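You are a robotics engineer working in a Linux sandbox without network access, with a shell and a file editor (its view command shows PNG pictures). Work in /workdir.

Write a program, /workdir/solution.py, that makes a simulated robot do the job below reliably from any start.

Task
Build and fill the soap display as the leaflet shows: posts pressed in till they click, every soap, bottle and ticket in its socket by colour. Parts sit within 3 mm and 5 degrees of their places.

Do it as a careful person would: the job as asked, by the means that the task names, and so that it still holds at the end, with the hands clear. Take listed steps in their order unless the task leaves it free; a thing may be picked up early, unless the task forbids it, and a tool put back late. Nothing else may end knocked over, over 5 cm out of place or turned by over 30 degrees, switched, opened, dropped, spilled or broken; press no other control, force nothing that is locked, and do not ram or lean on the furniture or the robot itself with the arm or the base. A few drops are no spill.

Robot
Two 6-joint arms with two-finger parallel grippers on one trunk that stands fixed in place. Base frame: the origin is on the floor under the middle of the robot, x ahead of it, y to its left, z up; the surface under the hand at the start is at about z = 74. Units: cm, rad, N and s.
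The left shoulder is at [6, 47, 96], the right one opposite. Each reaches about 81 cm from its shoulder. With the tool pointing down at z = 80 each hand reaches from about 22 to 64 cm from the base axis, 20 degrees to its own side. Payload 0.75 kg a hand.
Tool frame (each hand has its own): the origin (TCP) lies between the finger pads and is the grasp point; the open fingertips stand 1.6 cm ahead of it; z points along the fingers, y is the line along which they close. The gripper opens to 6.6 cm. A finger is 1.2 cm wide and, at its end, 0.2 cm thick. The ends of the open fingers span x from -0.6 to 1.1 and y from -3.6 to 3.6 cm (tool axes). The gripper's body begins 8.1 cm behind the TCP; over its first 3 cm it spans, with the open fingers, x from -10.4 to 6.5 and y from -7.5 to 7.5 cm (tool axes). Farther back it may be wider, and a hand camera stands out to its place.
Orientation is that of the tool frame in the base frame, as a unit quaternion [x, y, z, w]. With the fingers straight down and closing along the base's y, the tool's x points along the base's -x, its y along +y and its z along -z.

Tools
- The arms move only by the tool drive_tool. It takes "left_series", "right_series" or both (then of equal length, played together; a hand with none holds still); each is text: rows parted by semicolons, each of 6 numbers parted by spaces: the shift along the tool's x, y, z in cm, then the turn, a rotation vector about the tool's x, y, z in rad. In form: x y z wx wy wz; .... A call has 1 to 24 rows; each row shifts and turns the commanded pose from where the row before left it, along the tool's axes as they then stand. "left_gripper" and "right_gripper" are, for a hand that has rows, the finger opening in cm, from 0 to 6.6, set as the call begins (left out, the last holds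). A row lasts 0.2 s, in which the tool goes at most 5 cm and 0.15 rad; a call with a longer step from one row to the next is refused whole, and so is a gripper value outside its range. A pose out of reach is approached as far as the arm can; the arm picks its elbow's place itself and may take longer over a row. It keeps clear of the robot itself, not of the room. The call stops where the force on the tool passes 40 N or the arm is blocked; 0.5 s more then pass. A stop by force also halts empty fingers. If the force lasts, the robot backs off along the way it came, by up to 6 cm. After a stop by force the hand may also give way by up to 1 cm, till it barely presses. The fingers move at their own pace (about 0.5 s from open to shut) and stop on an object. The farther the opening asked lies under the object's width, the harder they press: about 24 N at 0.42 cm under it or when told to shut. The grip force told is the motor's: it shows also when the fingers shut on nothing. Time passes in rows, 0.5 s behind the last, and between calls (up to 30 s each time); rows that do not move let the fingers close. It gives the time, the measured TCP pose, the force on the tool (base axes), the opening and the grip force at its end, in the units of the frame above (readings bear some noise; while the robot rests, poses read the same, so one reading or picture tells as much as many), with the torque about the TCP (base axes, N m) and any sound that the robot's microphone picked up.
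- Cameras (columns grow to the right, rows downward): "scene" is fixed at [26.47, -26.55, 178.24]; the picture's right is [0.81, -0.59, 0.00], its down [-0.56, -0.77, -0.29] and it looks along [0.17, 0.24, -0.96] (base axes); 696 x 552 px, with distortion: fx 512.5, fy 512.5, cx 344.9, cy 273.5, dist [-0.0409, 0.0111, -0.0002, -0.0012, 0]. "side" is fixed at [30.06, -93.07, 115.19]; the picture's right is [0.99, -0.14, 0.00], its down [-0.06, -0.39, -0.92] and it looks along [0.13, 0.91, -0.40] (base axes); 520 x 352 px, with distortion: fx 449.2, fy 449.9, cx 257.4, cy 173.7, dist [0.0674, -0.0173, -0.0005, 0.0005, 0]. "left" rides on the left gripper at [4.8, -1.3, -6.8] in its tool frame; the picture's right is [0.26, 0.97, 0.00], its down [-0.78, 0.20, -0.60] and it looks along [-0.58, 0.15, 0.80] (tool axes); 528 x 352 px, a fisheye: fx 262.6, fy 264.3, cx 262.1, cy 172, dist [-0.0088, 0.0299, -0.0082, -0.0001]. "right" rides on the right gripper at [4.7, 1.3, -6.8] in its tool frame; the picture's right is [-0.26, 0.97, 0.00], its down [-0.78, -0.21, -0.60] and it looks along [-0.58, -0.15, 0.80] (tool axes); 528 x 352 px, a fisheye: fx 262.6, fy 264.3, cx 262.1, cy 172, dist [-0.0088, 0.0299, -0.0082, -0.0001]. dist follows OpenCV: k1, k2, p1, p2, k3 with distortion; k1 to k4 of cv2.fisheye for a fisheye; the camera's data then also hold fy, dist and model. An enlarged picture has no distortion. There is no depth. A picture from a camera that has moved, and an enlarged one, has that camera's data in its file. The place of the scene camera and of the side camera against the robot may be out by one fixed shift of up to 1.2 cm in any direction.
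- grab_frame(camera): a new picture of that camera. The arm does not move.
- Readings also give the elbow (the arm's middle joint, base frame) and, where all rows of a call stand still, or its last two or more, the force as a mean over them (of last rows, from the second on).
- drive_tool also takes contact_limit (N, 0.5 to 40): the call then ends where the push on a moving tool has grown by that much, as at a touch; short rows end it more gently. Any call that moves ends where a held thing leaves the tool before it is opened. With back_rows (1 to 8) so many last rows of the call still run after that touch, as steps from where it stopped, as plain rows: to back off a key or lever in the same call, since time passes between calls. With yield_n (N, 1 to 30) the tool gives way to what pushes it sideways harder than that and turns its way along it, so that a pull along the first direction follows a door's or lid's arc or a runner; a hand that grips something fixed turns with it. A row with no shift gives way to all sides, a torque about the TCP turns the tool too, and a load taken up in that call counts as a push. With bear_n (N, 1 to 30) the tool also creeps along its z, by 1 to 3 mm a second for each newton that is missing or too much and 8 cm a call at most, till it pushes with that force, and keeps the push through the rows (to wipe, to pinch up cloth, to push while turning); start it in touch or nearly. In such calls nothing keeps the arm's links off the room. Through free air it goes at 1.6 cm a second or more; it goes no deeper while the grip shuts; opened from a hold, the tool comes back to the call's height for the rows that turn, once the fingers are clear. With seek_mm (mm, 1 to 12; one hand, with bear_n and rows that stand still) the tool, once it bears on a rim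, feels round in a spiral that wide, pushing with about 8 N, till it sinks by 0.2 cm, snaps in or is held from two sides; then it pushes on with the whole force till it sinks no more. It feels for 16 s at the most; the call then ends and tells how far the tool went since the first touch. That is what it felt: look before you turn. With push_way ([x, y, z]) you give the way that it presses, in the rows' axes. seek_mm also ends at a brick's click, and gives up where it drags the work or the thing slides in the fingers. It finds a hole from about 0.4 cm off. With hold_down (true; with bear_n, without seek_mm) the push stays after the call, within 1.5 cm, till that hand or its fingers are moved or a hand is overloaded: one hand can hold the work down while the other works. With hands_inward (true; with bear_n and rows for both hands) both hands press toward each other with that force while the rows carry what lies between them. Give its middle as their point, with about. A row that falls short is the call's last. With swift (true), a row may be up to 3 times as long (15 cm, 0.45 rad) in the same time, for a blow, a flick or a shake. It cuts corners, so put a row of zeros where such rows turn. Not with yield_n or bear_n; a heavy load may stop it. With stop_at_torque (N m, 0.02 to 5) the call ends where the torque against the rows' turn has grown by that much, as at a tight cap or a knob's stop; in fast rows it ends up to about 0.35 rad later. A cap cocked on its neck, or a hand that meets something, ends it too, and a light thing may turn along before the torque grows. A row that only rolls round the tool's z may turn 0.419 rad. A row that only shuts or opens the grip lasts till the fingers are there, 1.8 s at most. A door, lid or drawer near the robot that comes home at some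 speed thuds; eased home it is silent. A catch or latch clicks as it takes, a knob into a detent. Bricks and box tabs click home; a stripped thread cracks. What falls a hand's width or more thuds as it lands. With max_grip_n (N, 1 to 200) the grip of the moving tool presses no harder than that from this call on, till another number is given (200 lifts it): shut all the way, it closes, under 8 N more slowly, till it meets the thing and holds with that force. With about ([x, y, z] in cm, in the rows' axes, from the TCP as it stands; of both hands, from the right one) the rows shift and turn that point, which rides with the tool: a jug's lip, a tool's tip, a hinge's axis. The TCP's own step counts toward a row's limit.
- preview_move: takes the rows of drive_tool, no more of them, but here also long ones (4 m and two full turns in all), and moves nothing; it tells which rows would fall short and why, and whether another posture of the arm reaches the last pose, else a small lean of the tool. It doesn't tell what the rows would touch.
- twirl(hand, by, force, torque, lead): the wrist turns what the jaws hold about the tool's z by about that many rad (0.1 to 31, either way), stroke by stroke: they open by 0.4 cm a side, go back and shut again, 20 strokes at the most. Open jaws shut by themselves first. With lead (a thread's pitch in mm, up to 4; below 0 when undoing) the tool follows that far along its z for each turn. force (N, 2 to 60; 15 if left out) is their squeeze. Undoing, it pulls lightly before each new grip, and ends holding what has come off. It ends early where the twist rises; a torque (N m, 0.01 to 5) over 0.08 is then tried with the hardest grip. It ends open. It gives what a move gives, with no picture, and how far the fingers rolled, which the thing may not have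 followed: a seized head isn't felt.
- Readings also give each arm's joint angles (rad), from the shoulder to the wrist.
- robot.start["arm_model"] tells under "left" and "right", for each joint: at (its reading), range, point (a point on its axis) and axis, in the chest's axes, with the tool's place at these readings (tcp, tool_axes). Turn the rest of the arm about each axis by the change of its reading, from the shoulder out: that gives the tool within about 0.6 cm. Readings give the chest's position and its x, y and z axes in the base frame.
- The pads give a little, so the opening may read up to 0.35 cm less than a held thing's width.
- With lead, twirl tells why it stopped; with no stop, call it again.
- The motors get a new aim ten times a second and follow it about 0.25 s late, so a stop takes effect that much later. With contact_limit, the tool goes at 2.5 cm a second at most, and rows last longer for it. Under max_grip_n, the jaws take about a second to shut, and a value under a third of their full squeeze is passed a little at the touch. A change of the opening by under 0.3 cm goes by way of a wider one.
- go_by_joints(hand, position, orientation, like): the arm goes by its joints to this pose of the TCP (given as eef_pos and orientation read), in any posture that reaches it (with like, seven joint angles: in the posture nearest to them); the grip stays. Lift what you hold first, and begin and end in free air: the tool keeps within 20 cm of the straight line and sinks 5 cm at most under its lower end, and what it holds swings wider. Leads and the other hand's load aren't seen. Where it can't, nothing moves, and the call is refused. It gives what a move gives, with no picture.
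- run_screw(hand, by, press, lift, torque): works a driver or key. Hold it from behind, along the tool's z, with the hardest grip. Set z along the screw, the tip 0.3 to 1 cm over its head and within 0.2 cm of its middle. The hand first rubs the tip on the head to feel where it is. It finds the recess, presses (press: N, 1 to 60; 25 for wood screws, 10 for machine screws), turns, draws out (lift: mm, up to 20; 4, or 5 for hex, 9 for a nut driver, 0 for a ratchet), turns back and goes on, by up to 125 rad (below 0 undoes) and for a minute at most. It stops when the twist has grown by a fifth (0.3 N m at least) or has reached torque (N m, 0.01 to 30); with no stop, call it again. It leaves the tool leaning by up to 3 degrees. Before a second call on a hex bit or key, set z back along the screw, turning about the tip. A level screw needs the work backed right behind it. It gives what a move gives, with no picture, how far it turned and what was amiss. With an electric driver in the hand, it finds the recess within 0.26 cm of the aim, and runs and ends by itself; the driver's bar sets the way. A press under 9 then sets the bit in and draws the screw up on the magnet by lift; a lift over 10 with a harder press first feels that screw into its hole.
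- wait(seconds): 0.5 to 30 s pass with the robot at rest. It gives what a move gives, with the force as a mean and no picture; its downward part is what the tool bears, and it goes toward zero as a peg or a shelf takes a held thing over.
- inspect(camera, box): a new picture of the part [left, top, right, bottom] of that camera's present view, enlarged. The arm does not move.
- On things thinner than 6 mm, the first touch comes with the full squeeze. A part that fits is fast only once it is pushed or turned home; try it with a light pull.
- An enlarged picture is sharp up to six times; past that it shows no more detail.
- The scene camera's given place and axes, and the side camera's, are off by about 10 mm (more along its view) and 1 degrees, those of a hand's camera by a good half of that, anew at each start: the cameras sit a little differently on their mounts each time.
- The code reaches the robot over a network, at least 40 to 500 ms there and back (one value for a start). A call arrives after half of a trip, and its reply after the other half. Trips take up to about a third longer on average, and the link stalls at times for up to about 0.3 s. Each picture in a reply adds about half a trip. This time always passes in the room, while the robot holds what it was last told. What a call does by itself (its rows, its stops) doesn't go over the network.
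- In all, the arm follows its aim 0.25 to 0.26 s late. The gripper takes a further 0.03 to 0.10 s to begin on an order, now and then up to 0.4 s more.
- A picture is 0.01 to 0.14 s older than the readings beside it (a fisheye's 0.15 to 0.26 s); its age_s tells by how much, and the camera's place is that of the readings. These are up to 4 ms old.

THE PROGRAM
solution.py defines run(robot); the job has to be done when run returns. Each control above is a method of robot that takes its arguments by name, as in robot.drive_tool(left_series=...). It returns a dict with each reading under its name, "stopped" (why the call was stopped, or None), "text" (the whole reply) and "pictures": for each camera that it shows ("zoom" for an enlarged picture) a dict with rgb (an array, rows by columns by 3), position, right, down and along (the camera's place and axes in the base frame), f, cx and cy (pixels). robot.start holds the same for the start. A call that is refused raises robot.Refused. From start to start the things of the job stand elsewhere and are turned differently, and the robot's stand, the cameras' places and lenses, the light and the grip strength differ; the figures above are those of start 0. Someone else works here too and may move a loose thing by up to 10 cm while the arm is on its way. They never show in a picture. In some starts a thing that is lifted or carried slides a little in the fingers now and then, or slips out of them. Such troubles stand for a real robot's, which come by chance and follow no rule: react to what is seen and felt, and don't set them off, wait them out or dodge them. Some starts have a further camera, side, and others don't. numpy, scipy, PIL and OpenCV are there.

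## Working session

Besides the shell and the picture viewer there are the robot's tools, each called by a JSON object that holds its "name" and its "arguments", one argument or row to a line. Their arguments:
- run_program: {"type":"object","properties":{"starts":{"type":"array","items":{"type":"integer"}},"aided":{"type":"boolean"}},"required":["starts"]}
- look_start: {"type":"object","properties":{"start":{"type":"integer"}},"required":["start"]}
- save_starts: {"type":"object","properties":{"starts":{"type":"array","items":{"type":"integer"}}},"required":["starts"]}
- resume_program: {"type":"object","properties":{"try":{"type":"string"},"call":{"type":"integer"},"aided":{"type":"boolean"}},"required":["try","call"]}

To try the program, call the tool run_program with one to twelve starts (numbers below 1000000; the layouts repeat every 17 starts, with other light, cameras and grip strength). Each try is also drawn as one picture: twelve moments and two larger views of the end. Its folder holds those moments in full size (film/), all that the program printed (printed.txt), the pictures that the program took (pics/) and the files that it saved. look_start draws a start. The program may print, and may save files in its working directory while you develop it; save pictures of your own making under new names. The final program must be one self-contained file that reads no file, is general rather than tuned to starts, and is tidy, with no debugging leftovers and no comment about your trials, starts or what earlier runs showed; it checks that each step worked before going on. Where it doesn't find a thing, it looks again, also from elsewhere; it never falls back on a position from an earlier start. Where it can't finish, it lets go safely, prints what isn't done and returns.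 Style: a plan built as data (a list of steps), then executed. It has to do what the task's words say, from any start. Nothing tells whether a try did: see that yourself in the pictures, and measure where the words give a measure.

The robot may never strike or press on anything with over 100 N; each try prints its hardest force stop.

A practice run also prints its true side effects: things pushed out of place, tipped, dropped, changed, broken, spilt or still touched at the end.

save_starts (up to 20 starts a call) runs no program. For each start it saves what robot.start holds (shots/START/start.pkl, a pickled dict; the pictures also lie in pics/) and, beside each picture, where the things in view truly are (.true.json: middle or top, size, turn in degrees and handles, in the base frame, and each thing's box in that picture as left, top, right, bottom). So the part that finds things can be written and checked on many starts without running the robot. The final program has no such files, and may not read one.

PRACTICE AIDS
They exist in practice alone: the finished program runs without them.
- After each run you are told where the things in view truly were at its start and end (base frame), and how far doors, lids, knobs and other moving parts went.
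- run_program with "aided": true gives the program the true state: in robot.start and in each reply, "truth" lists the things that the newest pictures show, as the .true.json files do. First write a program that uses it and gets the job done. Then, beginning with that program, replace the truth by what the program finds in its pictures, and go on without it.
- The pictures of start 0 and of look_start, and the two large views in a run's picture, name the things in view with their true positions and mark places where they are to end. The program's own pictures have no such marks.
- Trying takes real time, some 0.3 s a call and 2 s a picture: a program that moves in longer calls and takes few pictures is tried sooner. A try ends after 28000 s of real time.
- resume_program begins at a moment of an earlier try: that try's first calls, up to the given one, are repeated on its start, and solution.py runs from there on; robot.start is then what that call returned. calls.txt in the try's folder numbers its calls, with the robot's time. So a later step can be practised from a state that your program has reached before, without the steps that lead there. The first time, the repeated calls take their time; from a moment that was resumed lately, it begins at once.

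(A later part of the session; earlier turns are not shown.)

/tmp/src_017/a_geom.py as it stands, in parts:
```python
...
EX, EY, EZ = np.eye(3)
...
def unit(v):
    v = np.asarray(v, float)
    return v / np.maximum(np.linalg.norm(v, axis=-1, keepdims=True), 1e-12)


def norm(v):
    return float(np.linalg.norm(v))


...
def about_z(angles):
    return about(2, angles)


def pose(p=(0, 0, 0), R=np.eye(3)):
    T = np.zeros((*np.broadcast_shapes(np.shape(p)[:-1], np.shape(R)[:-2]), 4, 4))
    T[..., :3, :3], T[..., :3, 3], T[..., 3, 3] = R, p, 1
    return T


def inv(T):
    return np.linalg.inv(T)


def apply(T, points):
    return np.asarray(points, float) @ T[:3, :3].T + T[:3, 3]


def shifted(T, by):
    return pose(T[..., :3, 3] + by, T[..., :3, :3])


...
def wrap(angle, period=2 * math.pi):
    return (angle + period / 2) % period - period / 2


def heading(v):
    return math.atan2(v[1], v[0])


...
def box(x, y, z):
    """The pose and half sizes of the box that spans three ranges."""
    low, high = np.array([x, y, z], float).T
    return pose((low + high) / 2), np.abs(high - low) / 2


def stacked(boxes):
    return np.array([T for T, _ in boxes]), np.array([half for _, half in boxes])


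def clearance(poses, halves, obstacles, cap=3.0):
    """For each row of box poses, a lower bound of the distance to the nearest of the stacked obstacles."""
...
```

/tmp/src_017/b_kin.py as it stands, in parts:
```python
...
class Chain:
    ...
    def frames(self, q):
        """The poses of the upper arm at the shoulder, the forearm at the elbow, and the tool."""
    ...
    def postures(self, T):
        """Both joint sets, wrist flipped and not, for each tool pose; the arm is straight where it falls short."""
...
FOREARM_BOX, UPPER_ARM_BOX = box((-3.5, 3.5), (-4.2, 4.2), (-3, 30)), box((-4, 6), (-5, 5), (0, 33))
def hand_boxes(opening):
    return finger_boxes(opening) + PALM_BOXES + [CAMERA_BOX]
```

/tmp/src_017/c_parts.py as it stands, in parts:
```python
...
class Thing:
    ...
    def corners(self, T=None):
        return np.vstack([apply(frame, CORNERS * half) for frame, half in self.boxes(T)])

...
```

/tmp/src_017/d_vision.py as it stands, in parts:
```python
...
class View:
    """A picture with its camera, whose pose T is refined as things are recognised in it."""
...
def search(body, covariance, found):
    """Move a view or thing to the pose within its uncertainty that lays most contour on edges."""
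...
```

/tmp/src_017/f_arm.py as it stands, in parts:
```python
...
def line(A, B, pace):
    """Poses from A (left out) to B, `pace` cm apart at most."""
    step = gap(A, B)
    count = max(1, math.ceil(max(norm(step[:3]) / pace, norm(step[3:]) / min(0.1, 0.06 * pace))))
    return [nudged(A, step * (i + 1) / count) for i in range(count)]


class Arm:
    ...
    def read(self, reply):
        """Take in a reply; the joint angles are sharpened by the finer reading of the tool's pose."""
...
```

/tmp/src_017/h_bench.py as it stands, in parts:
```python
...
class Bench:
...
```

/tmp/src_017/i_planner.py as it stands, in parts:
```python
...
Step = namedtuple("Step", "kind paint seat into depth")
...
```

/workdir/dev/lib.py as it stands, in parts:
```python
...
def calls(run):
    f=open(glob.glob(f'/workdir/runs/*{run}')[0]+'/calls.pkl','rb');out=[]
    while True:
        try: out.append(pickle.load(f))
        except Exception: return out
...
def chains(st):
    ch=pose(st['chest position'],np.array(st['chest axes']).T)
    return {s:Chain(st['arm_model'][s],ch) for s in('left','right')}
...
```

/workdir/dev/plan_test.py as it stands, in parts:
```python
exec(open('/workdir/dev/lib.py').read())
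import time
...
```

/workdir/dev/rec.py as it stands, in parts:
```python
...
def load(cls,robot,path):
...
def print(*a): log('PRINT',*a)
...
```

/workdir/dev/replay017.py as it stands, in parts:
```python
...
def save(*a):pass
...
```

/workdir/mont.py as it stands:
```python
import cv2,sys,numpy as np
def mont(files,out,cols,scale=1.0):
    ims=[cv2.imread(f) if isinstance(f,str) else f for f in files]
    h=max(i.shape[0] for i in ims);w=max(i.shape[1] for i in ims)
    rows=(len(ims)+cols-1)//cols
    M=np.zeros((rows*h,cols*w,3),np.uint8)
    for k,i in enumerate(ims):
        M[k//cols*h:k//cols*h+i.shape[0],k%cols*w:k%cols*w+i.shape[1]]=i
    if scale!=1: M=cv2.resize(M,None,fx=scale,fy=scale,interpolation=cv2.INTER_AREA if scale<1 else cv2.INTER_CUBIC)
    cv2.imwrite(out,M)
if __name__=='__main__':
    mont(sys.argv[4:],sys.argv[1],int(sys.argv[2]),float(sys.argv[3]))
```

{"name": "run_program", "arguments": {
  "starts": [170,171],
  "aided": true
}}

```text
start 170: the program ran to its end; ended at 68 s after 535 calls; force stops 0; side effects: none; picture: runs/018_start170/film.png
truly, at the start (base frame, cm): display base middle [50.8, -6.7, 75.1], turned -87.0 degrees; shelf support middle [35.2, -40.3, 74.6], turned 117.0 degrees; shelf support middle [45.7, -45.1, 74.6], turned 84.0 degrees; bottle shelf middle [33.6, -6.9, 74.9], turned 97.0 degrees; header board middle [58.0, -38.0, 77.9], turned -90.0 degrees; pink soap box middle [43.2, 24.6, 77.3], turned -72.0 degrees; pink price ticket middle [36.7, 12.5, 76.1], turned -90.0 degrees; yellow soap box middle [33.3, 23.4, 77.3], turned 20.0 degrees; yellow price ticket middle [48.1, 12.5, 76.1], turned -90.0 degrees; green soap box middle [56.2, 20.0, 77.3], turned 130.0 degrees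; green price ticket middle [40.5, 12.5, 76.1], turned -90.0 degrees; blue soap box middle [63.4, 5.3, 77.3], turned -116.0 degrees; blue price ticket middle [32.9, 12.5, 76.1], turned -90.0 degrees; purple soap box middle [49.8, 25.5, 77.3], turned 37.0 degrees; purple price ticket middle [44.3, 12.5, 76.1], turned -90.0 degrees; orange hand wash bottle middle [62.4, 27.2, 78.6], turned 4.0 degrees
truly, at the end (base frame, cm): display base middle [50.8, -6.7, 75.1], turned -87.0 degrees; shelf support middle [35.2, -40.3, 74.6], turned 117.0 degrees; shelf support middle [45.7, -45.1, 74.6], turned 84.0 degrees; bottle shelf middle [33.6, -6.9, 74.9], turned 97.0 degrees; header board middle [58.0, -38.0, 77.9], turned -90.0 degrees; pink soap box middle [43.2, 24.6, 77.3], turned -72.0 degrees; pink price ticket middle [36.7, 12.5, 76.1], turned -90.0 degrees; yellow soap box middle [33.3, 23.4, 77.3], turned 20.0 degrees; yellow price ticket middle [48.1, 12.5, 76.1], turned -90.0 degrees; green soap box middle [56.2, 20.0, 77.3], turned 130.0 degrees; green price ticket middle [40.5, 12.5, 76.1], turned -90.0 degrees; blue soap box middle [63.4, 5.3, 77.3], turned -116.0 degrees; blue price ticket middle [32.9, 12.5, 76.1], turned -90.0 degrees; purple soap box middle [49.8, 25.5, 77.3], turned 37.0 degrees; purple price ticket middle [44.3, 12.5, 76.1], turned -90.0 degrees; orange hand wash bottle middle [62.4, 27.2, 78.6], turned 4.0 degrees

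start 171: the program ran to its end; ended at 79 s after 536 calls; force stops 0; side effects: none; picture: runs/018_start171/film.png
truly, at the start (base frame, cm): display base middle [52.9, -9.6, 75.1], turned -96.0 degrees; shelf support middle [35.0, -42.9, 74.6], turned 92.0 degrees; shelf support middle [55.4, -46.2, 74.6], turned 75.0 degrees; bottle shelf middle [36.0, -10.3, 74.9], turned -87.0 degrees; header board middle [63.0, -38.0, 77.9], turned -90.0 degrees; pink soap box middle [59.7, 16.3, 77.3], turned 165.0 degrees; pink price ticket middle [41.7, 12.5, 76.1], turned -90.0 degrees; yellow soap box middle [31.8, 10.5, 77.3], turned -71.0 degrees; yellow price ticket middle [53.1, 12.5, 76.1], turned -90.0 degrees; green soap box middle [66.7, 24.6, 77.3], turned -49.0 degrees; green price ticket middle [45.5, 12.5, 76.1], turned -90.0 degrees; blue soap box middle [56.3, 23.0, 77.3], turned 98.0 degrees; blue price ticket middle [37.9, 12.5, 76.1], turned -90.0 degrees; purple soap box middle [66.3, 9.1, 77.3], turned -57.0 degrees; purple price ticket middle [49.3, 12.5, 76.1], turned -90.0 degrees; orange hand wash bottle middle [51.8, 34.0, 78.6], turned 101.0 degrees
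truly, at the end (base frame, cm): display base middle [52.9, -9.6, 75.1], turned -96.0 degrees; shelf support middle [35.0, -42.9, 74.6], turned 92.0 degrees; shelf support middle [55.4, -46.2, 74.6], turned 75.0 degrees; bottle shelf middle [36.0, -10.3, 74.9], turned -87.0 degrees; header board middle [63.0, -38.0, 77.9], turned -90.0 degrees; pink soap box middle [59.7, 16.3, 77.3], turned 165.0 degrees; pink price ticket middle [41.7, 12.5, 76.1], turned -90.0 degrees; yellow soap box middle [31.8, 10.5, 77.3], turned -71.0 degrees; yellow price ticket middle [53.1, 12.5, 76.1], turned -90.0 degrees; green soap box middle [66.7, 24.6, 77.3], turned -49.0 degrees; green price ticket middle [45.5, 12.5, 76.1], turned -90.0 degrees; blue soap box middle [56.3, 23.0, 77.3], turned 98.0 degrees; blue price ticket middle [37.9, 12.5, 76.1], turned -90.0 degrees; purple soap box middle [66.3, 9.1, 77.3], turned -57.0 degrees; purple price ticket middle [49.3, 12.5, 76.1], turned -90.0 degrees; orange hand wash bottle middle [51.8, 34.0, 78.6], turned 101.0 degrees
```

```bash
cd /workdir && cut -c1-330 runs/018_start170/log.txt; python3 - <<'EOF'
import pickle,re
from collections import Counter
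D=[]
for s in (170,171):
    f=open(f'/workdir/runs/018_start{s}/prev.pkl','rb')
    while True:
        try: D.append(pickle.load(f))
        except Exception: break
c=Counter(re.sub(r'[-\d.]+','#',d[3]) for d in D)
for k,v in c.most_common(8): print(v,k[:420])
print(len(D))
EOF
```

```text
[9 53] [-0.08, 0.1, 2.0, 0.483, 0.884, 0.71] [-0.08, 0.103, 0.0, 2.002, 0.475, 0.885, 0.703] None
[10 56] [0.533, 0.4, 1.35, 1.539, 0.957, -1.95] [0.529, 0.408, 0.0, 1.37, 1.532, 0.955, -1.95] None
[11 59] [0.308, 0.224, 1.756, -0.269, -0.178, -0.428] [0.314, 0.255, 0.0, 1.759, -0.286, -0.169, -0.415] None
[12 61] [0.732, 0.6, 1.028, 1.119, 0.611, -1.341] [0.731, 0.611, 0.0, 1.045, 1.103, 0.613, -1.326] None
[13 64] [-0.008, 0.4, 1.603, 0.785, 1.094, 1.133] [-0.003, 0.433, 0.0, 1.604, 0.784, 1.091, 1.121] None
[14 66] [0.073, 0.3, 1.712, 1.947, 0.268, 1.865] [0.068, 0.332, 0.0, 1.716, 1.943, 0.272, 1.855] None
[15 68] [0.99, 0.3, 1.189, 2.733, -0.876, 0.684] [0.99, 0.312, 0.0, 1.204, 2.731, -0.88, 0.691] None
331 left hand would fall short: row # (row #: the arm would meet the robot's body; short by # cm and # rad; no clear posture reaches the last pose from here)
324 right hand would fall short: row # (row #: the arm would meet the robot's body; short by # cm and # rad; no clear posture reaches the last pose from here)
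108 every row is in reach
66 left hand would fall short: row #, # (row #: joint # at its end (# is at the shoulder); short by # cm and # rad; no clear posture reaches the last pose from here)
56 right hand would fall short: row #, # (row #: joint # at its end (# is at the shoulder); short by # cm and # rad; no clear posture reaches the last pose from here)
19 left hand would fall short: row # (row #: joint # at its end (# is at the shoulder); short by # cm and # rad; no clear posture reaches the last pose from here)
17 right hand would fall short: row # (row #: joint # at its end (# is at the shoulder); short by # cm and # rad; no clear posture reaches the last pose from here)
17 right hand would fall short: row # (row #: the arm would meet the robot's body; short by # cm and # rad; no clear posture reaches the last pose from here; it does with the tool turned by [#, #, #] rad about the base axes)
1040
```

```bash
cd /workdir && cat > /tmp/t.py <<'EOF'
exec(open('dev/lib.py').read())
import re
st=pickle.load(open('runs/018_start170/calls.pkl','rb'))[2];ch=chains(st)
P=[]
for s in (170,171):
    f=open(f'/workdir/runs/018_start{s}/prev.pkl','rb')
    while True:
        try: side,A,B,t=pickle.load(f)
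        except Exception: break
        m=re.search(r"short: row 2 \(row 2: the arm would meet the robot's body; short by ([\d.]+) cm",t)
        if m:
            T=shifted(B,float(m[1])*unit(A[:3,3]-B[:3,3]));q=ch[side].postures(T)[0];u,fo,t_=ch[side].frames(q)
            M=np.array([1,1 if side=='left' else -1,1])
            P.append([fo[:3,3]*M,apply(T,-20*EZ)*M,T[:3,3]*M,T[:3,0]*M,T[:3,1]*M])
P=np.array(P);np.save('/tmp/P.npy',P);print(P.shape)
ims=[]
for a,b,ra,rb in((1,0,(-20,70),(0,45)),(2,0,(65,125),(0,45))):
    s=10;im=np.full(((rb[1]-rb[0])*s,(ra[1]-ra[0])*s,3),255,np.uint8)
    for v in range(rb[0],rb[1],5): cv2.line(im,(0,(v-rb[0])*s),(2000,(v-rb[0])*s),(220,220,220));cv2.putText(im,str(v),(0,(v-rb[0])*s),0,.4,0)
    for v in range(ra[0],ra[1],5): cv2.line(im,((v-ra[0])*s,0),((v-ra[0])*s,2000),(220,220,220));cv2.putText(im,str(v),((v-ra[0])*s,440),0,.4,0)
    for p in P:
        k=1 if p[1,0]<p[2,0] else 2
        if abs(p[1,0]-p[2,0])>8: cv2.circle(im,(int((p[k,a]-ra[0])*s),int((p[k,b]-rb[0])*s)),2,(255,0,0) if k==1 else (0,0,255),-1)
    ims.append(im)
cv2.imwrite('v/a.png',np.hstack(ims))
EOF
python3 /tmp/t.py
```

```text
(693, 5, 3)
```

View /workdir/v/a.png

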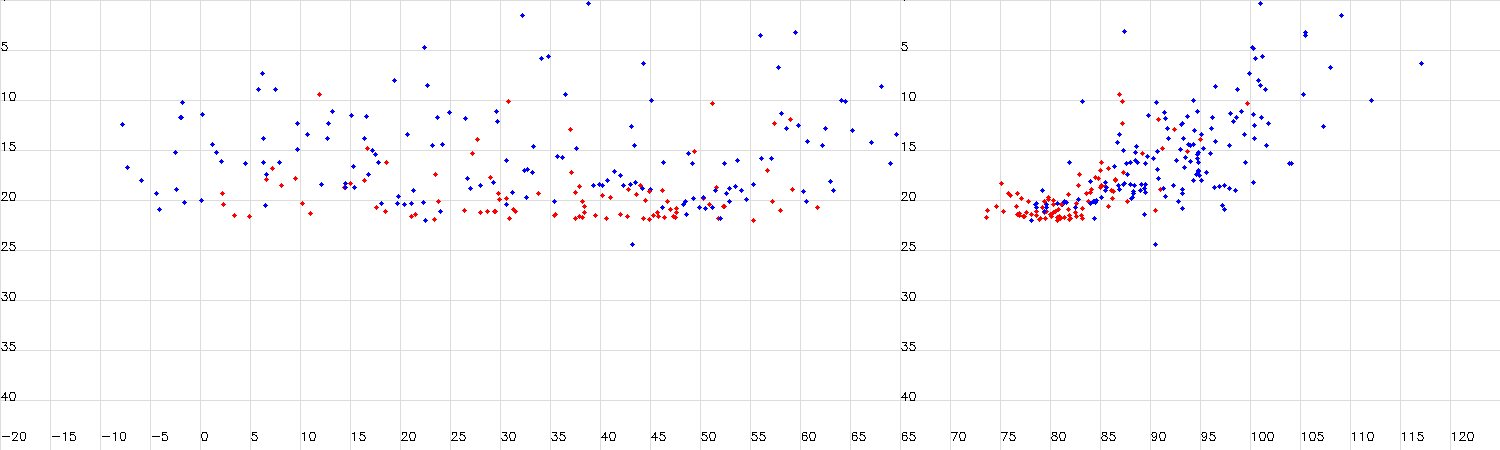

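```bash
cd /workdir && cat > /tmp/t.py <<'EOF'
exec(open('dev/lib.py').read())
P=np.load('/tmp/P.npy')
st=pickle.load(open('runs/017_start184/calls.pkl','rb'))[2];ch=chains(st)
def pts(s,q):
    u,f,T=ch[s].frames(np.array(q));M=np.array([1,1 if s=='left' else -1,1]);return np.stack([f[...,:3,3]*M,(T[...,:3,3]-20*T[...,:3,2])*M,T[...,:3,3]*M,T[...,:3,0]*M,T[...,:3,1]*M],-2)
K=np.array([pts(s,q) for s,q in [('right',[1.381, 0.63, 1.738, -1.405, 1.243, -0.775]),('right',[1.199, 0.689, 1.592, -0.36, 1.072, 2.321]),('left',[-0.052, 0.019, 2.508, 0.284, 1.194, 0.117]),('right',[-0.674, -0.182, 2.656, 0.559, 1.368, -2.046]),
 ('right',[1.253, 0.637,  2.051, 1.122, -0.585, -0.593]),('right',[0.637, 0.485, 2.679, -0.309, -0.873, -0.138]),('right',[1.19, 0.606, 1.728, -0.093, 0.993, 2.375]),('left',[1.147, 0.419, 1.95, -0.229, 1.211, -0.23]),('left',[0.234, 0.047,2.812, -1.578, -0.904, 0.436])]])
def dist(P):
    t=np.linspace(0,1,21)[:,None,None];H=P[:,1]+t*(P[:,2]-P[:,1]);F=P[:,0]+t*(P[:,1]-P[:,0])
    bar=lambda X:np.linalg.norm(X-np.clip(X,[6,-47,80],[6,47,80]),axis=-1).min(0)
    ped=lambda X:np.linalg.norm(X-np.clip(X,[6,47,0],[6,47,96]),axis=-1).min(0)
    return np.c_[bar(H),bar(F),ped(H),ped(F)]
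print(dist(K).round(1))
D=dist(P);print(np.histogram(D[:,0],np.arange(8,30))[0]);print(np.histogram(D[D[:,0]>17,2],np.arange(8,30))[0])
o=(D[:,0]>17)&(D[:,2]>16)
for p,d in list(zip(P[o],D[o]))[:22]: print(p[1].round(0),p[2].round(0),p[3].round(1),d.round(1))
print(o.sum())
EOF
python3 /tmp/t.py
```

```text
[[17.3 17.3 43.5 30.6]
 [20.1 23.1 43.4 30.6]
 [14.7 32.  14.5 22.6]
 [16.2 29.9 13.3 19.3]
 [14.7 14.7 35.8 29.4]
 [17.9 17.9 18.6 18.6]
 [16.3 23.2 40.1 30.6]
 [16.5 25.2 30.8 30.1]
 [15.7 22.8 15.8 15.4]]
[  1   0   3   9  14  33  66  99 107 103 106  67  33  22  13  10   5   1   0   0   0]
[ 3  7  5  8 16 15 14 14 16 35 40 33 23 15 10  2  8  5  3  8  4]
[-2. 63. 93.] [12. 65. 80.] [-0.1 -1.  -0.2] [17.9 22.5 17.1 17.8]
[23. -4. 99.] [24.  4. 81.] [0.2 0.9 0.4] [17.8 25.9 46.5 30.6]
[26. 24. 97.] [23. 23. 77.] [ 0.7 -0.7 -0.1] [17.3 26.2 29.1 26.8]
[22. 32. 97.] [25. 29. 78.] [0.7 0.7 0. ] [18.5 23.2 21.5 20.3]
[27. 63. 96.] [23. 55. 78.] [ 0.3 -0.9  0.4] [19.1 30.4 19.  23.7]
[23. 34. 96.] [28. 46. 81.] [0.5 0.6 0.6] [21.  23.5 20.5 20.3]
[21. 17. 99.] [23. 17. 80.] [-0.9 -0.4 -0.1] [17.  24.8 34.1 28.5]
[20.  9. 98.] [23. 21. 82.] [-0.9  0.3  0.1] [17.2 22.5 31.4 30.5]
[24. 69. 93.] [24. 61. 75.] [-0.5  0.8 -0.4] [23.8 30.9 23.2 25.2]
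[25. 64. 94.] [25. 56. 76.] [-0.4 -0.8  0.4] [21.4 29.6 21.  23.8]
[19. 34. 96.] [27. 21. 83.] [-0.4 -0.8  0.5] [19.4 20.7 18.5 17.8]
[27. 57. 95.] [20. 64. 77.] [0.5 0.8 0.1] [22.1 27.5 22.1 21.9]
[19. 14. 95.] [25. 28. 82.] [-0.4 -0.5 -0.8] [18.3 20.  27.1 29.1]
[23. 46. 96.] [27. 40. 77.] [ 0.1  1.  -0.3] [19.9 23.3 17.4 16.8]
[23. 69. 97.] [23. 58. 81.] [-0.  -0.8  0.6] [20.5 32.9 20.4 25.2]
[ 23.  38. 100.] [24. 39. 80.] [-0.2 -1.  -0. ] [18.2 25.8 19.1 18.5]
[ 19.  31. 100.] [25. 38. 82.] [-0.2 -0.9 -0.4] [18.7 23.6 20.5 20.1]
[24. 51. 97.] [24. 52. 77.] [-0.8  0.6  0. ] [18.2 24.9 18.2 17.9]
[ 22.  32. 101.] [23. 31. 81.] [ 0.3  1.  -0. ] [17.5 26.8 22.7 21.5]
[26. 28. 89.] [25. 47. 82.] [-0.   0.3  0.9] [19.  22.1 18.8 25.4]
[33. 55. 99.] [20. 57. 84.] [ 0.5 -0.7 -0.5] [17.9 34.1 17.5 25.3]
[26.  6. 94.] [25.  6. 74.] [-0.2  1.  -0. ] [19.2 24.6 45.3 30.6]
275
```

```bash
cd /workdir && cat >> /tmp/t.py <<'EOF'
print('----')
def frames(P):
    z=unit(P[:,2]-P[:,1]);return pose(P[:,2],np.stack([P[:,3],P[:,4],z],-1))
def sdf(X,p):
    bar=np.linalg.norm(np.maximum(X[...,[0,2]]-p[:2],0),axis=-1)-p[2]
    ped=np.linalg.norm(np.maximum(np.stack([np.hypot(X[...,0]-6,X[...,1]-47),X[...,2]-p[4]],-1),0),axis=-1)-p[3]
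    return np.minimum(bar,ped)
def parts(P,p):
    T=frames(P);s=p[5:]
    L=np.array([[0,0,-20],[0,0,s[0]],[s[1],0,s[2]],[0,s[3],s[4]],[0,-s[3],s[4]],[s[5],0,s[6]],[0,0,-14]]);r=np.array([4,s[7],s[8],s[9],s[9],s[10],s[11]])
    X=np.einsum('nij,kj->nki',T[:,:3,:3],L)+T[:,None,:3,3]
    F=P[:,1,None]+np.array([.2,.4])[:,None]*(P[:,0]-P[:,1])[:,None]
    return np.c_[sdf(X,p)-r,sdf(F,p)-s[12]]
p0=np.array([10,80,8,10,96,-1,-9,-12,5,-10,4,-9,3,4,3,3,4,4.])
r=least_squares(lambda p:np.r_[parts(P,p).min(1),(p-p0)/3],p0,loss='cauchy',f_scale=.7);p=r.x
print(p.round(1));e=parts(P,p);print(np.percentile(e.min(1),[1,5,25,50,75,95,99]).round(1),np.bincount(e.argmin(1)))
print(parts(K,p).round(1))
EOF
python3 /tmp/t.py | sed -n '/----/,$p'
```

```text
----
[ 16.4  82.7   0.3  10.2  85.2  -1.9  -9.2 -11.3   3.3  -7.5   5.7  -8.    5.3   3.6   5.4   1.8   2.8   4. ]
[-3.7 -1.7 -0.4 -0.   0.4  0.9  2.4] [ 53 246  63 147 150  34]
[[ 8.3 10.5 -1.   6.6  7.2 15.5  8.  12.6 16.9]
 [10.3  4.9 12.1  6.3  1.   3.8  7.7 13.4 16.9]
 [14.7 -0.2 13.2  1.6  4.9  4.8 10.7 15.2 16.9]
 [11.9 -1.  12.  -0.1  3.2  2.1  8.3 13.1 15.5]
 [ 2.7  7.  10.1  1.4  5.   3.5  2.5  8.  13.4]
 [ 4.1  6.8  9.7  1.4  7.1  6.1  4.7  7.3 10.9]
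 [10.7  0.3  8.2  3.3 -2.3  1.4  6.8 14.2 18. ]
 [13.4  0.4  4.1  5.1  0.3  8.1  9.7 17.1 21.2]
 [ 5.4  0.  12.7  4.6  1.3  2.8  6.2  8.2 12.2]]
```

```bash
cd /workdir && cat >> /tmp/t.py <<'EOF'
print('====')
def depth(P,body,op=6.6):
    T=frames(P);loc,h=stacked(hand_boxes(op));z=unit(P[:,1]-P[:,0]);x=unit(np.cross(z,EY));F=pose(P[:,0],np.stack([x,np.cross(z,x),z],-1))@FOREARM_BOX[0]
    G=[slice(0,12),slice(12,13),slice(13,14),slice(14,15),slice(15,16)]
    return np.array([clearance(T[:,None]@loc[g],h[g],stacked(body),9) for g in G]+[clearance(F[:,None],FOREARM_BOX[1],stacked(body),9)]).T
for X,Z,px,pz in((17,83,15,96),(18,84,16,96),(19,84,17,96),(19,85,17,92),(20,85,17,98)):
    body=[box((-20,X),(-70,70),(40,Z)),box((-4,px),(39,55),(40,pz))]
    e=depth(P,body);print(X,Z,np.percentile(e.min(1),[5,25,50,75,90,97,99]).round(1),[np.percentile(e.min(1)[e.argmin(1)==k],[50,90]).round(1).tolist() for k in range(6) if (e.argmin(1)==k).any()]);print('   ',depth(K,body).min(1).round(1),depth(K,body).argmin(1))
body=[box((-20,19),(-70,70),(40,84)),box((-4,17),(39,55),(40,96))];e=depth(P,body).min(1)
for i in np.argsort(-e)[:14]: print(P[i,1].round(0),P[i,2].round(0),P[i,3].round(1),e[i].round(1))
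EOF
python3 /tmp/t.py | sed -n '/====/,$p'
```

```text
====
17 83 [-2.8 -1.  -0.   0.5  0.7  0.9  1.2] [[0.4, 0.8], [-0.1, 0.6], [-1.0, -0.0], [-1.3, -0.2], [-0.6, 0.4], [-1.6, 0.3]]
    [-1.8  1.   0.7 -2.   0.   0.2 -1.2 -0.4  0.4] [3 1 0 0 1 1 0 0 0]
18 84 [-3.4 -2.  -1.1 -0.6 -0.3 -0.1  0.2] [[-0.7, -0.2], [-1.1, -0.6], [-2.1, -1.2], [-2.2, -1.3], [-1.6, -0.7]]
    [-3.1 -0.2 -0.7 -3.  -1.  -0.8 -2.2 -1.6 -0.6] [3 1 0 0 1 1 0 0 0]
19 84 [-4.1 -2.7 -1.9 -1.4 -1.1 -0.6 -0.2] [[-1.4, -0.9], [-2.0, -1.2], [-2.9, -1.7], [-3.0, -2.0], [-2.5, -1.6]]
    [-3.4 -0.6 -1.  -4.  -2.  -1.8 -3.2 -2.4 -0.6] [3 1 0 0 1 1 0 0 0]
19 85 [-3.8 -2.6 -2.  -1.5 -1.2  1.2  3.2] [[-1.6, -0.9], [-2.1, -1.6], [-3.0, -2.1], [-3.0, -1.9], [-2.6, -1.5], [-2.4, -2.4]]
    [-4.3 -1.4 -2.  -2.4 -2.3 -1.8 -3.2 -2.6 -1.6] [3 1 0 4 2 1 0 0 0]
20 85 [-4.9 -3.6 -2.8 -2.4 -2.  -1.5 -1.1] [[-2.5, -1.9], [-3.0, -2.1], [-3.9, -2.5], [-3.9, -2.5], [-3.4, -2.4], [-3.2, -3.1]]
    [-4.7 -1.6 -2.  -4.  -3.  -2.8 -4.2 -3.4 -1.7] [3 1 0 0 1 1 0 0 4]
[ 22.  48. 116.] [ 10.  51. 100.] [ 0.7 -0.3 -0.6] 1.7
[ 15.  56. 117.] [15. 46. 99.] [-0.1  0.9 -0.5] 1.2
[  6.  44. 117.] [15. 44. 99.] [-0.9 -0.3 -0.4] 0.7
[  5.  70. 100.] [15. 54. 98.] [-0.1  0.1 -1. ] 0.2
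[ 13.  48. 111.] [11. 33. 98.] [-0.6  0.6 -0.6] 0.1
[ 11.  49. 114.] [14. 37. 99.] [-0.5 -0.7  0.5] 0.1
[ 22.  70. 100.] [12. 57. 87.] [-0.1  0.8 -0.7] -0.1
[ 19.  50. 109.] [22. 34. 97.] [ 0.9 -0.1  0.4] -0.2
[ 18.  38. 110.] [17. 54. 99.] [-0.4  0.5  0.8] -0.3
[24. 45. 97.] [26. 43. 77.] [-0.2 -1.   0.1] -0.4
[ 21.   8. 105.] [20. 14. 86.] [-0.5  0.8  0.3] -0.4
[25. 45. 96.] [26. 45. 76.] [ 0. -1.  0.] -0.4
[26. 36. 96.] [21. 22. 83.] [-0.6  0.6 -0.5] -0.5
[33. 55. 99.] [20. 57. 84.] [ 0.5 -0.7 -0.5] -0.5
```

```bash
cd /workdir; cat /tmp/replay.log | tr '\n' ';'; cat > dev/vb.py <<'EOF'
# vision benchmark helpers (exec after lib.py)
NAMES={'support':'shelf support','shelf':'bottle shelf','header':'header board','soap':'%s soap box','ticket':'%s price ticket','bottle':'%s hand wash bottle','base':'display base','post':'post'}
def records(pat='*'):
    for p in sorted(glob.glob(f'/workdir/bench/{pat}.pkl')):
        f=open(p,'rb')
        while True:
            try: yield pickle.load(f)
            except Exception: break
def centre(kind,T):
    c=Thing(kind,None).corners(np.eye(4));return apply(T,(c.max(0)+c.min(0))/2)
def truth_of(r,i):
    kind,paint,T=r['things'][i];name=NAMES[kind].replace('%s',paint or '')
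    c=[t for t in r['truth'] if t['name']==name or kind=='post' and 'post' in t['name']];c=[t for t in c if norm(t['centre']-centre(kind,T))<4.5]
    return min(c[::-1],key=lambda t:round(norm(t['centre']-centre(kind,T)))) if c else None
def true_rel(r):
    """true centre in the base's frame, yaw rel. base, tilt"""
    t,b=truth_of(r,r['thing']),truth_of(r,1)
    if not t or not b: return None
    B=pose(np.array(b['centre'])+1.1*EZ,about_z(np.radians(b['yaw'])))
    pts=[(np.zeros(2),B[:2,3])]
    for i,T in r['seated'].items():
        s=truth_of(r,i)
        if s and i!=r['thing'] and r['things'][i][0] in('support','soap','ticket','shelf'):
            c=centre(r['things'][i][0],T)
            if norm(apply(B,c)-s['centre'])<.35: pts.append((c[:2],np.array(s['centre'][:2])))
    if len(pts)>1:
        a,c=map(np.array,zip(*pts));y0=np.radians(b['yaw'])
        x=least_squares(lambda x:np.r_[(a@about_z(x[2])[:2,:2].T+x[:2]-c).ravel()/.04,(x[2]-y0)/.005],[*B[:2,3],y0]).x
        B=pose([*x[:2],B[2,3]],about_z(x[2]))
    return apply(inv(B),t['centre']),np.radians(t['yaw'])-heading(B[:3,0]),np.radians(t['tilt'])
def error(r,T,seat):
    tr=true_rel(r)
    if tr is None: return None
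    kind=r['things'][r['thing']][0];rel=pose(r['step'][2])@inv(seat)@T
    return np.r_[centre(kind,rel)-tr[0],math.acos(min(1,abs(rel[2,2])))-tr[2],0 if kind=='bottle' else wrap(heading(rel[:3,0])-tr[1],math.pi)]
def setup(r,cls=None):
    w=(cls or Job).__new__(cls or Job);b=w.bench=Bench.__new__(Bench)
    b.things=[Thing(*t) for t in r['things']];b.base=b.things[1];b.seated={b.things[i]:T for i,T in r['seated'].items()};b.clutter=[];b.missing=[]
    views=[]
    for p,T,g,h in r['views']:
        v=View(dict(p,rgb=cv2.imdecode(p['png'],1)),g);v.T=T;v.hidden_by=h;views.append(v)
    return w,views,b.things[r['thing']],Step(*r['step']) if r['step'] else None
def report(rows):
    for key in sorted({k for k,*_ in rows}):
        E=np.abs([e for k,e,*_ in rows if k==key and e is not None]);S=[s for k,e,s,*_ in rows if k==key]
        if len(E): print('%-22s n=%3d'%(key,len(E)),'med',np.median(E,0).round(2),'p90',np.percentile(E,90,0).round(2),'bad',int(np.sum((E[:,:2].max(1)>.2)|(E[:,2]>.25)|(E[:,3]>.05))),'share',np.percentile(S,[10,50]).round(2))
        else: print('%-22s'%key,len(S),'share',np.percentile(S,[10,50]).round(2))
EOF
cat > /tmp/t.py <<'EOF'
exec(open('dev/lib.py').read());exec(open('dev/vb.py').read())
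rows=[]
for r in records():
    if r['fn']=='measure': rows.append((r['things'][r['thing']][0]+' '+r['caller'][:5],error(r,*r['result'][:2]),r['result'][2]))
report(rows)
EOF
python3 /tmp/t.py
```

```text
017_start170 end 1250 92 s;017_start171 end 2210 150 s;017_start172 end 1228 126 s;017_start173 end 1883 162 s;017_start174 end 1026 106 s;017_start176 end 1645 141 s;017_start175 end 1027 215 s;017_start178 end 1803 142 s;017_start180 end 1338 82 s;017_start179 end 2517 186 s;017_start186 end 1442 150 s;bottle check           n= 11 med [0.03 0.03 0.08 0.   0.  ] p90 [0.07 0.09 0.1  0.01 0.  ] bad 0 share [0.71 0.8 ]
bottle gauge           n= 38 med [0.07 0.08 0.11 0.01 0.  ] p90 [0.49 0.46 3.35 0.06 0.  ] bad 16 share [0.31 0.64]
header check           n= 30 med [0.05 0.06 0.08 0.01 0.  ] p90 [0.14 0.12 0.13 0.03 0.01] bad 2 share [0.59 0.85]
header gauge           n=138 med [0.12 0.1  0.09 0.01 0.01] p90 [0.28 0.54 0.2  0.03 0.04] bad 58 share [0.66 0.74]
post check             21 share [0.77 0.85]
post gauge             124 share [0.74 0.85]
shelf check            n= 13 med [0.06 0.05 0.05 0.   0.  ] p90 [0.13 0.15 0.09 0.   0.01] bad 1 share [0.96 0.97]
shelf gauge            n= 30 med [0.03 0.04 0.06 0.   0.  ] p90 [0.09 0.09 0.11 0.01 0.01] bad 0 share [0.92 0.96]
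soap check             n= 58 med [0.04 0.04 0.03 0.   0.  ] p90 [0.08 0.08 0.07 0.01 0.01] bad 2 share [0.87 0.93]
soap gauge             n=116 med [0.03 0.04 0.06 0.01 0.01] p90 [0.09 0.1  0.14 0.01 0.01] bad 5 share [0.82 0.89]
support check          n= 50 med [0.03 0.05 0.04 0.01 0.01] p90 [0.07 0.12 0.09 3.13 0.02] bad 8 share [0.69 0.82]
support gauge          n= 62 med [0.03 0.05 0.05 0.01 0.01] p90 [0.09 0.1  0.09 0.02 0.02] bad 8 share [0.83 0.91]
ticket check           n= 88 med [0.04 0.04 0.03 0.01 0.  ] p90 [0.08 0.09 0.05 0.01 0.01] bad 2 share [0.56 0.83]
ticket gauge           n=297 med [0.19 0.08 0.15 0.01 0.01] p90 [0.57 0.21 0.54 0.04 0.01] bad 165 share [0.39 0.76]
```

```bash
cd /workdir && cat > /tmp/t.py <<'EOF'
exec(open('dev/lib.py').read());exec(open('dev/vb.py').read())
last=None;k=0
for r in records():
    kind,paint,T=r['things'][r['thing']]
    if r['fn']!='measure': continue
    e=error(r,*r['result'][:2])
    if kind=='support' and e is not None and abs(e[3])>1 and r['caller']!='gauge': print('flip',r['run'],r['n'])
    if kind=='ticket' and r['caller']=='gauge' and e is not None:
        g=r['grasp'];k=0 if g[0]!=last else k+1;last=g[0]
        if k in(0,8):
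            tool=[a[0] for a in r['arms'] if a[1]][0];seat=r['things'][1][2]@pose(r['step'][2])
            print(r['run'][-3:],r['n'],k,paint[:3],'w',g[4],'dir',g[3][:3,2].round(1),'err',e[:4].round(2),'prior',error(r,T,r['result'][1])[:4].round(2),'grasp',error(r,tool@inv(g[1])@g[2],r['result'][1])[:4].round(2),round(r['result'][2],2))
EOF
python3 /tmp/t.py | sed -E 's/ +/ /g; s/0\./\./g'
```

```text
170 758 0 pin w 3.3 dir [ . -.5 -.9] err [ .01 .07 .09 -. ] prior [-. -.11 -.06 -.01] grasp [ .08 .02 -.06 -.01] .78
170 786 0 yel w 3.3 dir [ . .5 -.9] err [-.09 .03 .11 .01] prior [-.04 -.08 -.01 . ] grasp [-.02 .06 .03 .01] .89
170 849 0 gre w 3.3 dir [ . -.3 -.9] err [-.11 -.31 -.01 .15] prior [-.11 -.19 -.22 .01] grasp [ . .01 -.09 .01] .8
170 940 0 blu w 3.3 dir [ . .3 -.9] err [-.63 -.24 -.36 .02] prior [-.14 -.15 -.01 . ] grasp [-.17 -. -.15 . ] .82
170 1034 0 pur w 3.3 dir [ . -.3 -.9] err [-.3 -.07 -.19 .03] prior [ . -.02 -.14 . ] grasp [-.09 .14 -.01 . ] .91
170 1117 8 pur w 3.3 dir [ . -.3 -.9] err [-.27 .03 -.05 -.03] prior [-.27 .03 -.08 -.03] grasp [-.05 .21 .14 .01] .93
171 1639 0 pin w 3.3 dir [-. -.3 -.9] err [-.04 .03 .09 . ] prior [-.06 -.1 -.01 . ] grasp [-.03 .06 .07 . ] .8
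171 1666 0 yel w 3.3 dir [ . .3 -.9] err [-.02 .05 .12 . ] prior [-.06 -.17 .13 .01] grasp [-.15 -.01 .04 . ] .78
171 1698 0 gre w 3.3 dir [-. -.5 -.9] err [-.09 .08 .75 .01] prior [-.08 -.21 -.18 . ] grasp [-.07 -.02 -.04 . ] .75
171 1883 0 gre w 3.3 dir [ . -.5 -.9] err [-.13 .01 -.03 -.01] prior [-.09 -.11 -.48 -.01] grasp [-.08 .05 -.44 -.01] .86
171 1923 0 blu w 3.3 dir [ . -.5 -.9] err [ .09 -.25 .49 .02] prior [-.02 -.13 .04 . ] grasp [ .02 -. .03 . ] .76
171 2001 8 blu w 3.3 dir [ . -.5 -.9] err [-.03 .16 .11 -.02] prior [ .01 .13 .04 -.01] grasp [-.01 .1 .08 -. ] .79
171 2061 0 pur w 3.3 dir [ . -.2 -1. ] err [.05 .12 .08 .01] prior [ .04 .21 -.03 -.01] grasp [ .07 .5 .13 -.01] .74
172 753 0 pin w 3.3 dir [ . .2 -1. ] err [-.11 .11 .1 -.01] prior [-.1 -.08 -.05 -.01] grasp [-.18 .06 -.1 -.02] .94
172 783 0 yel w 3.3 dir [ . .2 -1. ] err [-.05 .08 .14 -.01] prior [-.13 -.05 -.04 -.01] grasp [-.22 .06 .01 -.01] .91
172 814 0 gre w 3.3 dir [-. -.2 -1. ] err [-.07 .1 .02 .01] prior [-.08 -.07 -.13 . ] grasp [-.08 .05 -.07 . ] .76
172 873 0 blu w 3.3 dir [ . .3 -.9] err [-.12 .02 .05 -.01] prior [-.08 -.25 -. -.03] grasp [-.14 -.05 -.09 -.03] .88
172 930 0 pur w 3.3 dir [ . -.3 -.9] err [-.37 -.15 -.11 .01] prior [-.26 -.14 .19 -.01] grasp [-.3 -.01 .18 -.01] .83
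172 1017 8 pur w 3.3 dir [ . -.3 -.9] err [-.38 -.12 -.12 -.04] prior [-.6 -.18 -.27 -.06] grasp [-.24 .03 .16 .01] .62
172 1194 0 pur w 3.3 dir [ . .3 -.9] err [-.06 -. .04 .02] prior [-.14 .12 -.21 -.01] grasp [-.18 .09 -.05 -.01] .8
flip 017_start173 360
173 1656 0 pin w 3.3 dir [ . .5 -.9] err [-.04 .06 .11 . ] prior [-.01 .08 -.28 -.01] grasp [-.01 . -.31 -.01] .91
173 1686 0 yel w 3.3 dir [-. -.2 -1. ] err [-.01 .07 .18 -. ] prior [-.04 .07 -.28 -.02] grasp [-.04 .03 -.36 -.01] .91
173 1747 0 gre w 3.3 dir [ . .2 -1. ] err [-.26 -.02 -.06 .01] prior [-.12 -.02 .12 . ] grasp [-.16 .06 .04 . ] .4
173 1777 0 blu w 3.3 dir [ . .2 -1. ] err [-.24 -.07 -.15 .01] prior [-.12 -.16 .28 . ] grasp [-.12 -.02 .21 . ] .5
173 1819 0 pur w 3.3 dir [-. -.2 -1. ] err [-.07 .07 .05 .02] prior [-.07 -.22 -.05 .01] grasp [ . .01 -.03 .01] .93
174 731 0 pin w 3.3 dir [ . .3 -.9] err [-.03 -.03 .08 -.01] prior [-. -.07 -. -.02] grasp [-.06 .03 -.05 -.02] .86
174 770 0 yel w 3.3 dir [ . .3 -.9] err [-.17 -.03 .08 .02] prior [-.14 -.16 -.1 .01] grasp [-.17 -. -.04 . ] .88
174 797 0 gre w 3.3 dir [ . .3 -.9] err [-.21 -.18 .12 .1 ] prior [-.08 . .16 .01] grasp [-.07 .07 .02 .01] .39
174 923 0 gre w 3.3 dir [ . .3 -.9] err [ .07 .06 .13 -.01] prior [ .07 -.1 -.03 -.02] grasp [-.1 -.06 -.12 -.01] .23
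174 950 0 blu w 3.3 dir [ . .5 -.9] err [.04 .06 .08 .01] prior [-.11 -.17 .01 -.01] grasp [-.06 .01 -.12 -. ] .9
174 977 0 pur w 3.3 dir [ . -.5 -.9] err [.05 .04 .16 .01] prior [ .02 -.04 -.13 -.01] grasp [ .01 . -.16 -.01] .75
175 742 0 pin w 3.3 dir [ . .5 -.9] err [-.14 .11 .03 .02] prior [-.13 .01 -.07 . ] grasp [-.09 .09 -.13 .01] .88
175 777 0 yel w 3.3 dir [ . .3 -.9] err [-.11 .08 .1 -.01] prior [-.11 .01 -.22 -.01] grasp [-.08 .13 -.12 -.01] .91
175 801 0 gre w 3.3 dir [ . .3 -.9] err [ .01 -.21 -.06 .13] prior [-.05 -.06 -. .01] grasp [-.05 .02 .03 .01] .49
175 893 0 blu w 3.3 dir [ . .3 -.9] err [-.43 -.09 .09 .04] prior [-.27 -.17 .05 -.02] grasp [-.29 -.05 -.03 -.01] .38
175 980 0 pur w 3.3 dir [ . -.3 -.9] err [-.03 .06 .07 .01] prior [.03 .09 .01 .01] grasp [.05 .13 .01 .01] .79
176 1083 0 pin w 3.3 dir [ . .3 -.9] err [ .25 .09 .32 -.01] prior [ .01 -.08 .04 -.01] grasp [-.07 -.08 -.03 -.01] .7
176 1122 0 yel w 3.3 dir [ . .3 -.9] err [-. .01 .07 -.01] prior [ . -.27 .39 -.05] grasp [-.04 -.14 .42 -.05] .87
176 1151 0 gre w 3.3 dir [-. -.2 -1. ] err [-.03 -. .1 .01] prior [-.05 -.16 .3 . ] grasp [-.2 -.05 .26 . ] .68
176 1220 8 gre w 3.3 dir [-. -.2 -1. ] err [-.45 -.08 -.37 -.03] prior [-.51 -.15 -.55 -.04] grasp [-.14 -.01 .17 -. ] .8
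176 1474 0 gre w 3.3 dir [ . .6 -.8] err [-.04 .07 .25 .01] prior [-.08 -.03 -.06 -.01] grasp [-. .04 -.06 -. ] .67
176 1500 0 blu w 3.3 dir [ . . -1.] err [-.11 .01 .14 .01] prior [-.12 -. .29 . ] grasp [.03 .03 .13 .01] .92
176 1528 0 pur w 3.3 dir [-. -.2 -1. ] err [-.08 .07 .1 -.01] prior [-.07 -.01 .35 -.01] grasp [-.18 -.02 .21 -.01] .93
flip 017_start178 218
flip 017_start178 628
flip 017_start178 820
flip 017_start178 855
178 1122 0 pin w 3.3 dir [-. -.3 -.9] err [-.01 .04 .12 .01] prior [-.02 -.04 -.03 -.01] grasp [-.05 .01 -.08 -.01] .91
178 1149 0 yel w 3.3 dir [ . .3 -.9] err [-.1 .05 .09 .01] prior [-.1 .02 -.09 .01] grasp [-.11 .11 -.05 .01] .84
178 1178 0 gre w 3.3 dir [ . -.3 -.9] err [-.08 .07 .07 .01] prior [-.07 -.07 .03 -.01] grasp [-.1 .1 -.03 -.01] .25
178 1267 8 gre w 3.3 dir [ . -.3 -.9] err [-1.74 -.23 -.69 -.01] prior [-1.66 -.18 -.66 -.04] grasp [-.09 .03 -.17 .04] .33
flip 017_start178 1449
178 1596 0 blu w 3.3 dir [ . -.6 -.8] err [-.25 -.05 -.04 -.02] prior [-.11 -.31 .31 -.03] grasp [-.12 -.23 .23 -.03] .38
178 1637 0 pur w 3.3 dir [-. -.6 -.8] err [-.01 -.02 .08 . ] prior [-.07 -.22 -.16 -.01] grasp [-.05 -.06 -.2 -.01] .76
flip 017_start178 1671
179 2023 0 pin w 3.3 dir [ . .3 -.9] err [-. .13 .1 .02] prior [ .04 .11 -.37 . ] grasp [ .01 .14 -.46 . ] .88
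179 2052 0 yel w 3.3 dir [ . .2 -1. ] err [-. .11 .12 -.01] prior [-.03 -.14 -.07 -.01] grasp [-.05 .1 -.05 -.01] .93
179 2077 0 gre w 3.3 dir [ . .2 -1. ] err [-.11 .04 .07 -.01] prior [-.13 -.06 -.03 -.01] grasp [-.15 -.03 -.04 -.01] .82
179 2100 0 blu w 3.3 dir [ . .2 -1. ] err [-.29 -.1 -.17 -.01] prior [-.09 -.15 -.16 -.01] grasp [-.09 -.04 -.11 -.02] .75
179 2178 8 blu w 3.3 dir [ . .2 -1. ] err [-.58 -.2 -.65 .01] prior [-.55 .06 -.14 -.03] grasp [-.06 .12 -.25 . ] .74
179 2348 0 blu w 3.3 dir [ . .6 -.8] err [-. .12 .09 .03] prior [-.06 -.1 .01 -.03] grasp [ .04 .01 -.15 -.03] .44
179 2381 0 pur w 3.3 dir [-. -.2 -1. ] err [-.08 .04 .03 .02] prior [-.07 -.15 -.05 .01] grasp [-.11 .03 -.16 .01] .92
180 614 0 pin w 3.3 dir [ . .3 -.9] err [-.07 .02 .16 -.01] prior [-.03 -.06 .07 -.01] grasp [-.08 -.03 .07 -.01] .92
180 655 0 yel w 3.3 dir [ . .3 -.9] err [-.04 .04 .11 -.01] prior [-.04 -.05 .04 -.01] grasp [-.07 .1 .06 -.01] .84
180 683 0 gre w 3.3 dir [-. -.2 -1. ] err [-.02 .07 .11 .02] prior [ . -.04 .07 .01] grasp [-.18 .07 .01 .01] .76
180 710 0 blu w 3.3 dir [ . .2 -1. ] err [-.43 -.11 -.34 .01] prior [-.1 -.14 .08 . ] grasp [-.1 .05 -.01 . ] .64
180 797 8 blu w 3.3 dir [ . .2 -1. ] err [-.44 -.19 -.34 -.01] prior [-.44 -.17 -.37 -.02] grasp [ .01 .03 -.02 .01] .81
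180 971 0 blu w 3.3 dir [ . .2 -1. ] err [-.3 -.24 -.58 .01] prior [-.05 -.07 -. . ] grasp [-.14 -.02 .08 . ] .89
180 1067 8 blu w 3.3 dir [ . .2 -1. ] err [-.25 -.2 -.43 -.01] prior [-.27 -.23 -.51 -.02] grasp [-.09 -.06 .1 . ] .91
180 1307 0 pur w 3.3 dir [-. -.2 -1. ] err [-.09 .04 .13 -.01] prior [-.06 .02 .2 -.01] grasp [-.09 .18 .05 -.01] .93
186 1188 0 pin w 3.3 dir [ . .5 -.9] err [-.08 .02 -.01 .01] prior [-.08 -.15 .27 .01] grasp [-.04 .02 .18 .01] .9
186 1218 0 yel w 3.3 dir [-. -.3 -.9] err [-.05 .09 .06 -.01] prior [-.12 -.26 -.2 -.01] grasp [-.16 -. -.1 -.01] .89
186 1257 0 gre w 3.3 dir [ . .2 -1. ] err [-.03 .05 .11 .01] prior [-.12 -.08 -.02 -.02] grasp [-.16 -.01 -.08 -.01] .65
186 1311 8 gre w 3.3 dir [ . .2 -1. ] err [-.09 .04 .48 .01] prior [-.1 .02 .12 -.03] grasp [-.16 -.05 -.05 -. ] .36
186 1342 0 blu w 3.3 dir [ . .2 -1. ] err [-.11 -. .02 -. ] prior [-.15 -.17 -.17 -.01] grasp [-.12 -.02 -.13 -.01] .87
186 1370 0 pur w 3.3 dir [-. -.2 -1. ] err [-.01 -.03 .07 .01] prior [-.03 -.02 .04 .01] grasp [-.03 .03 -.01 . ] .83
```

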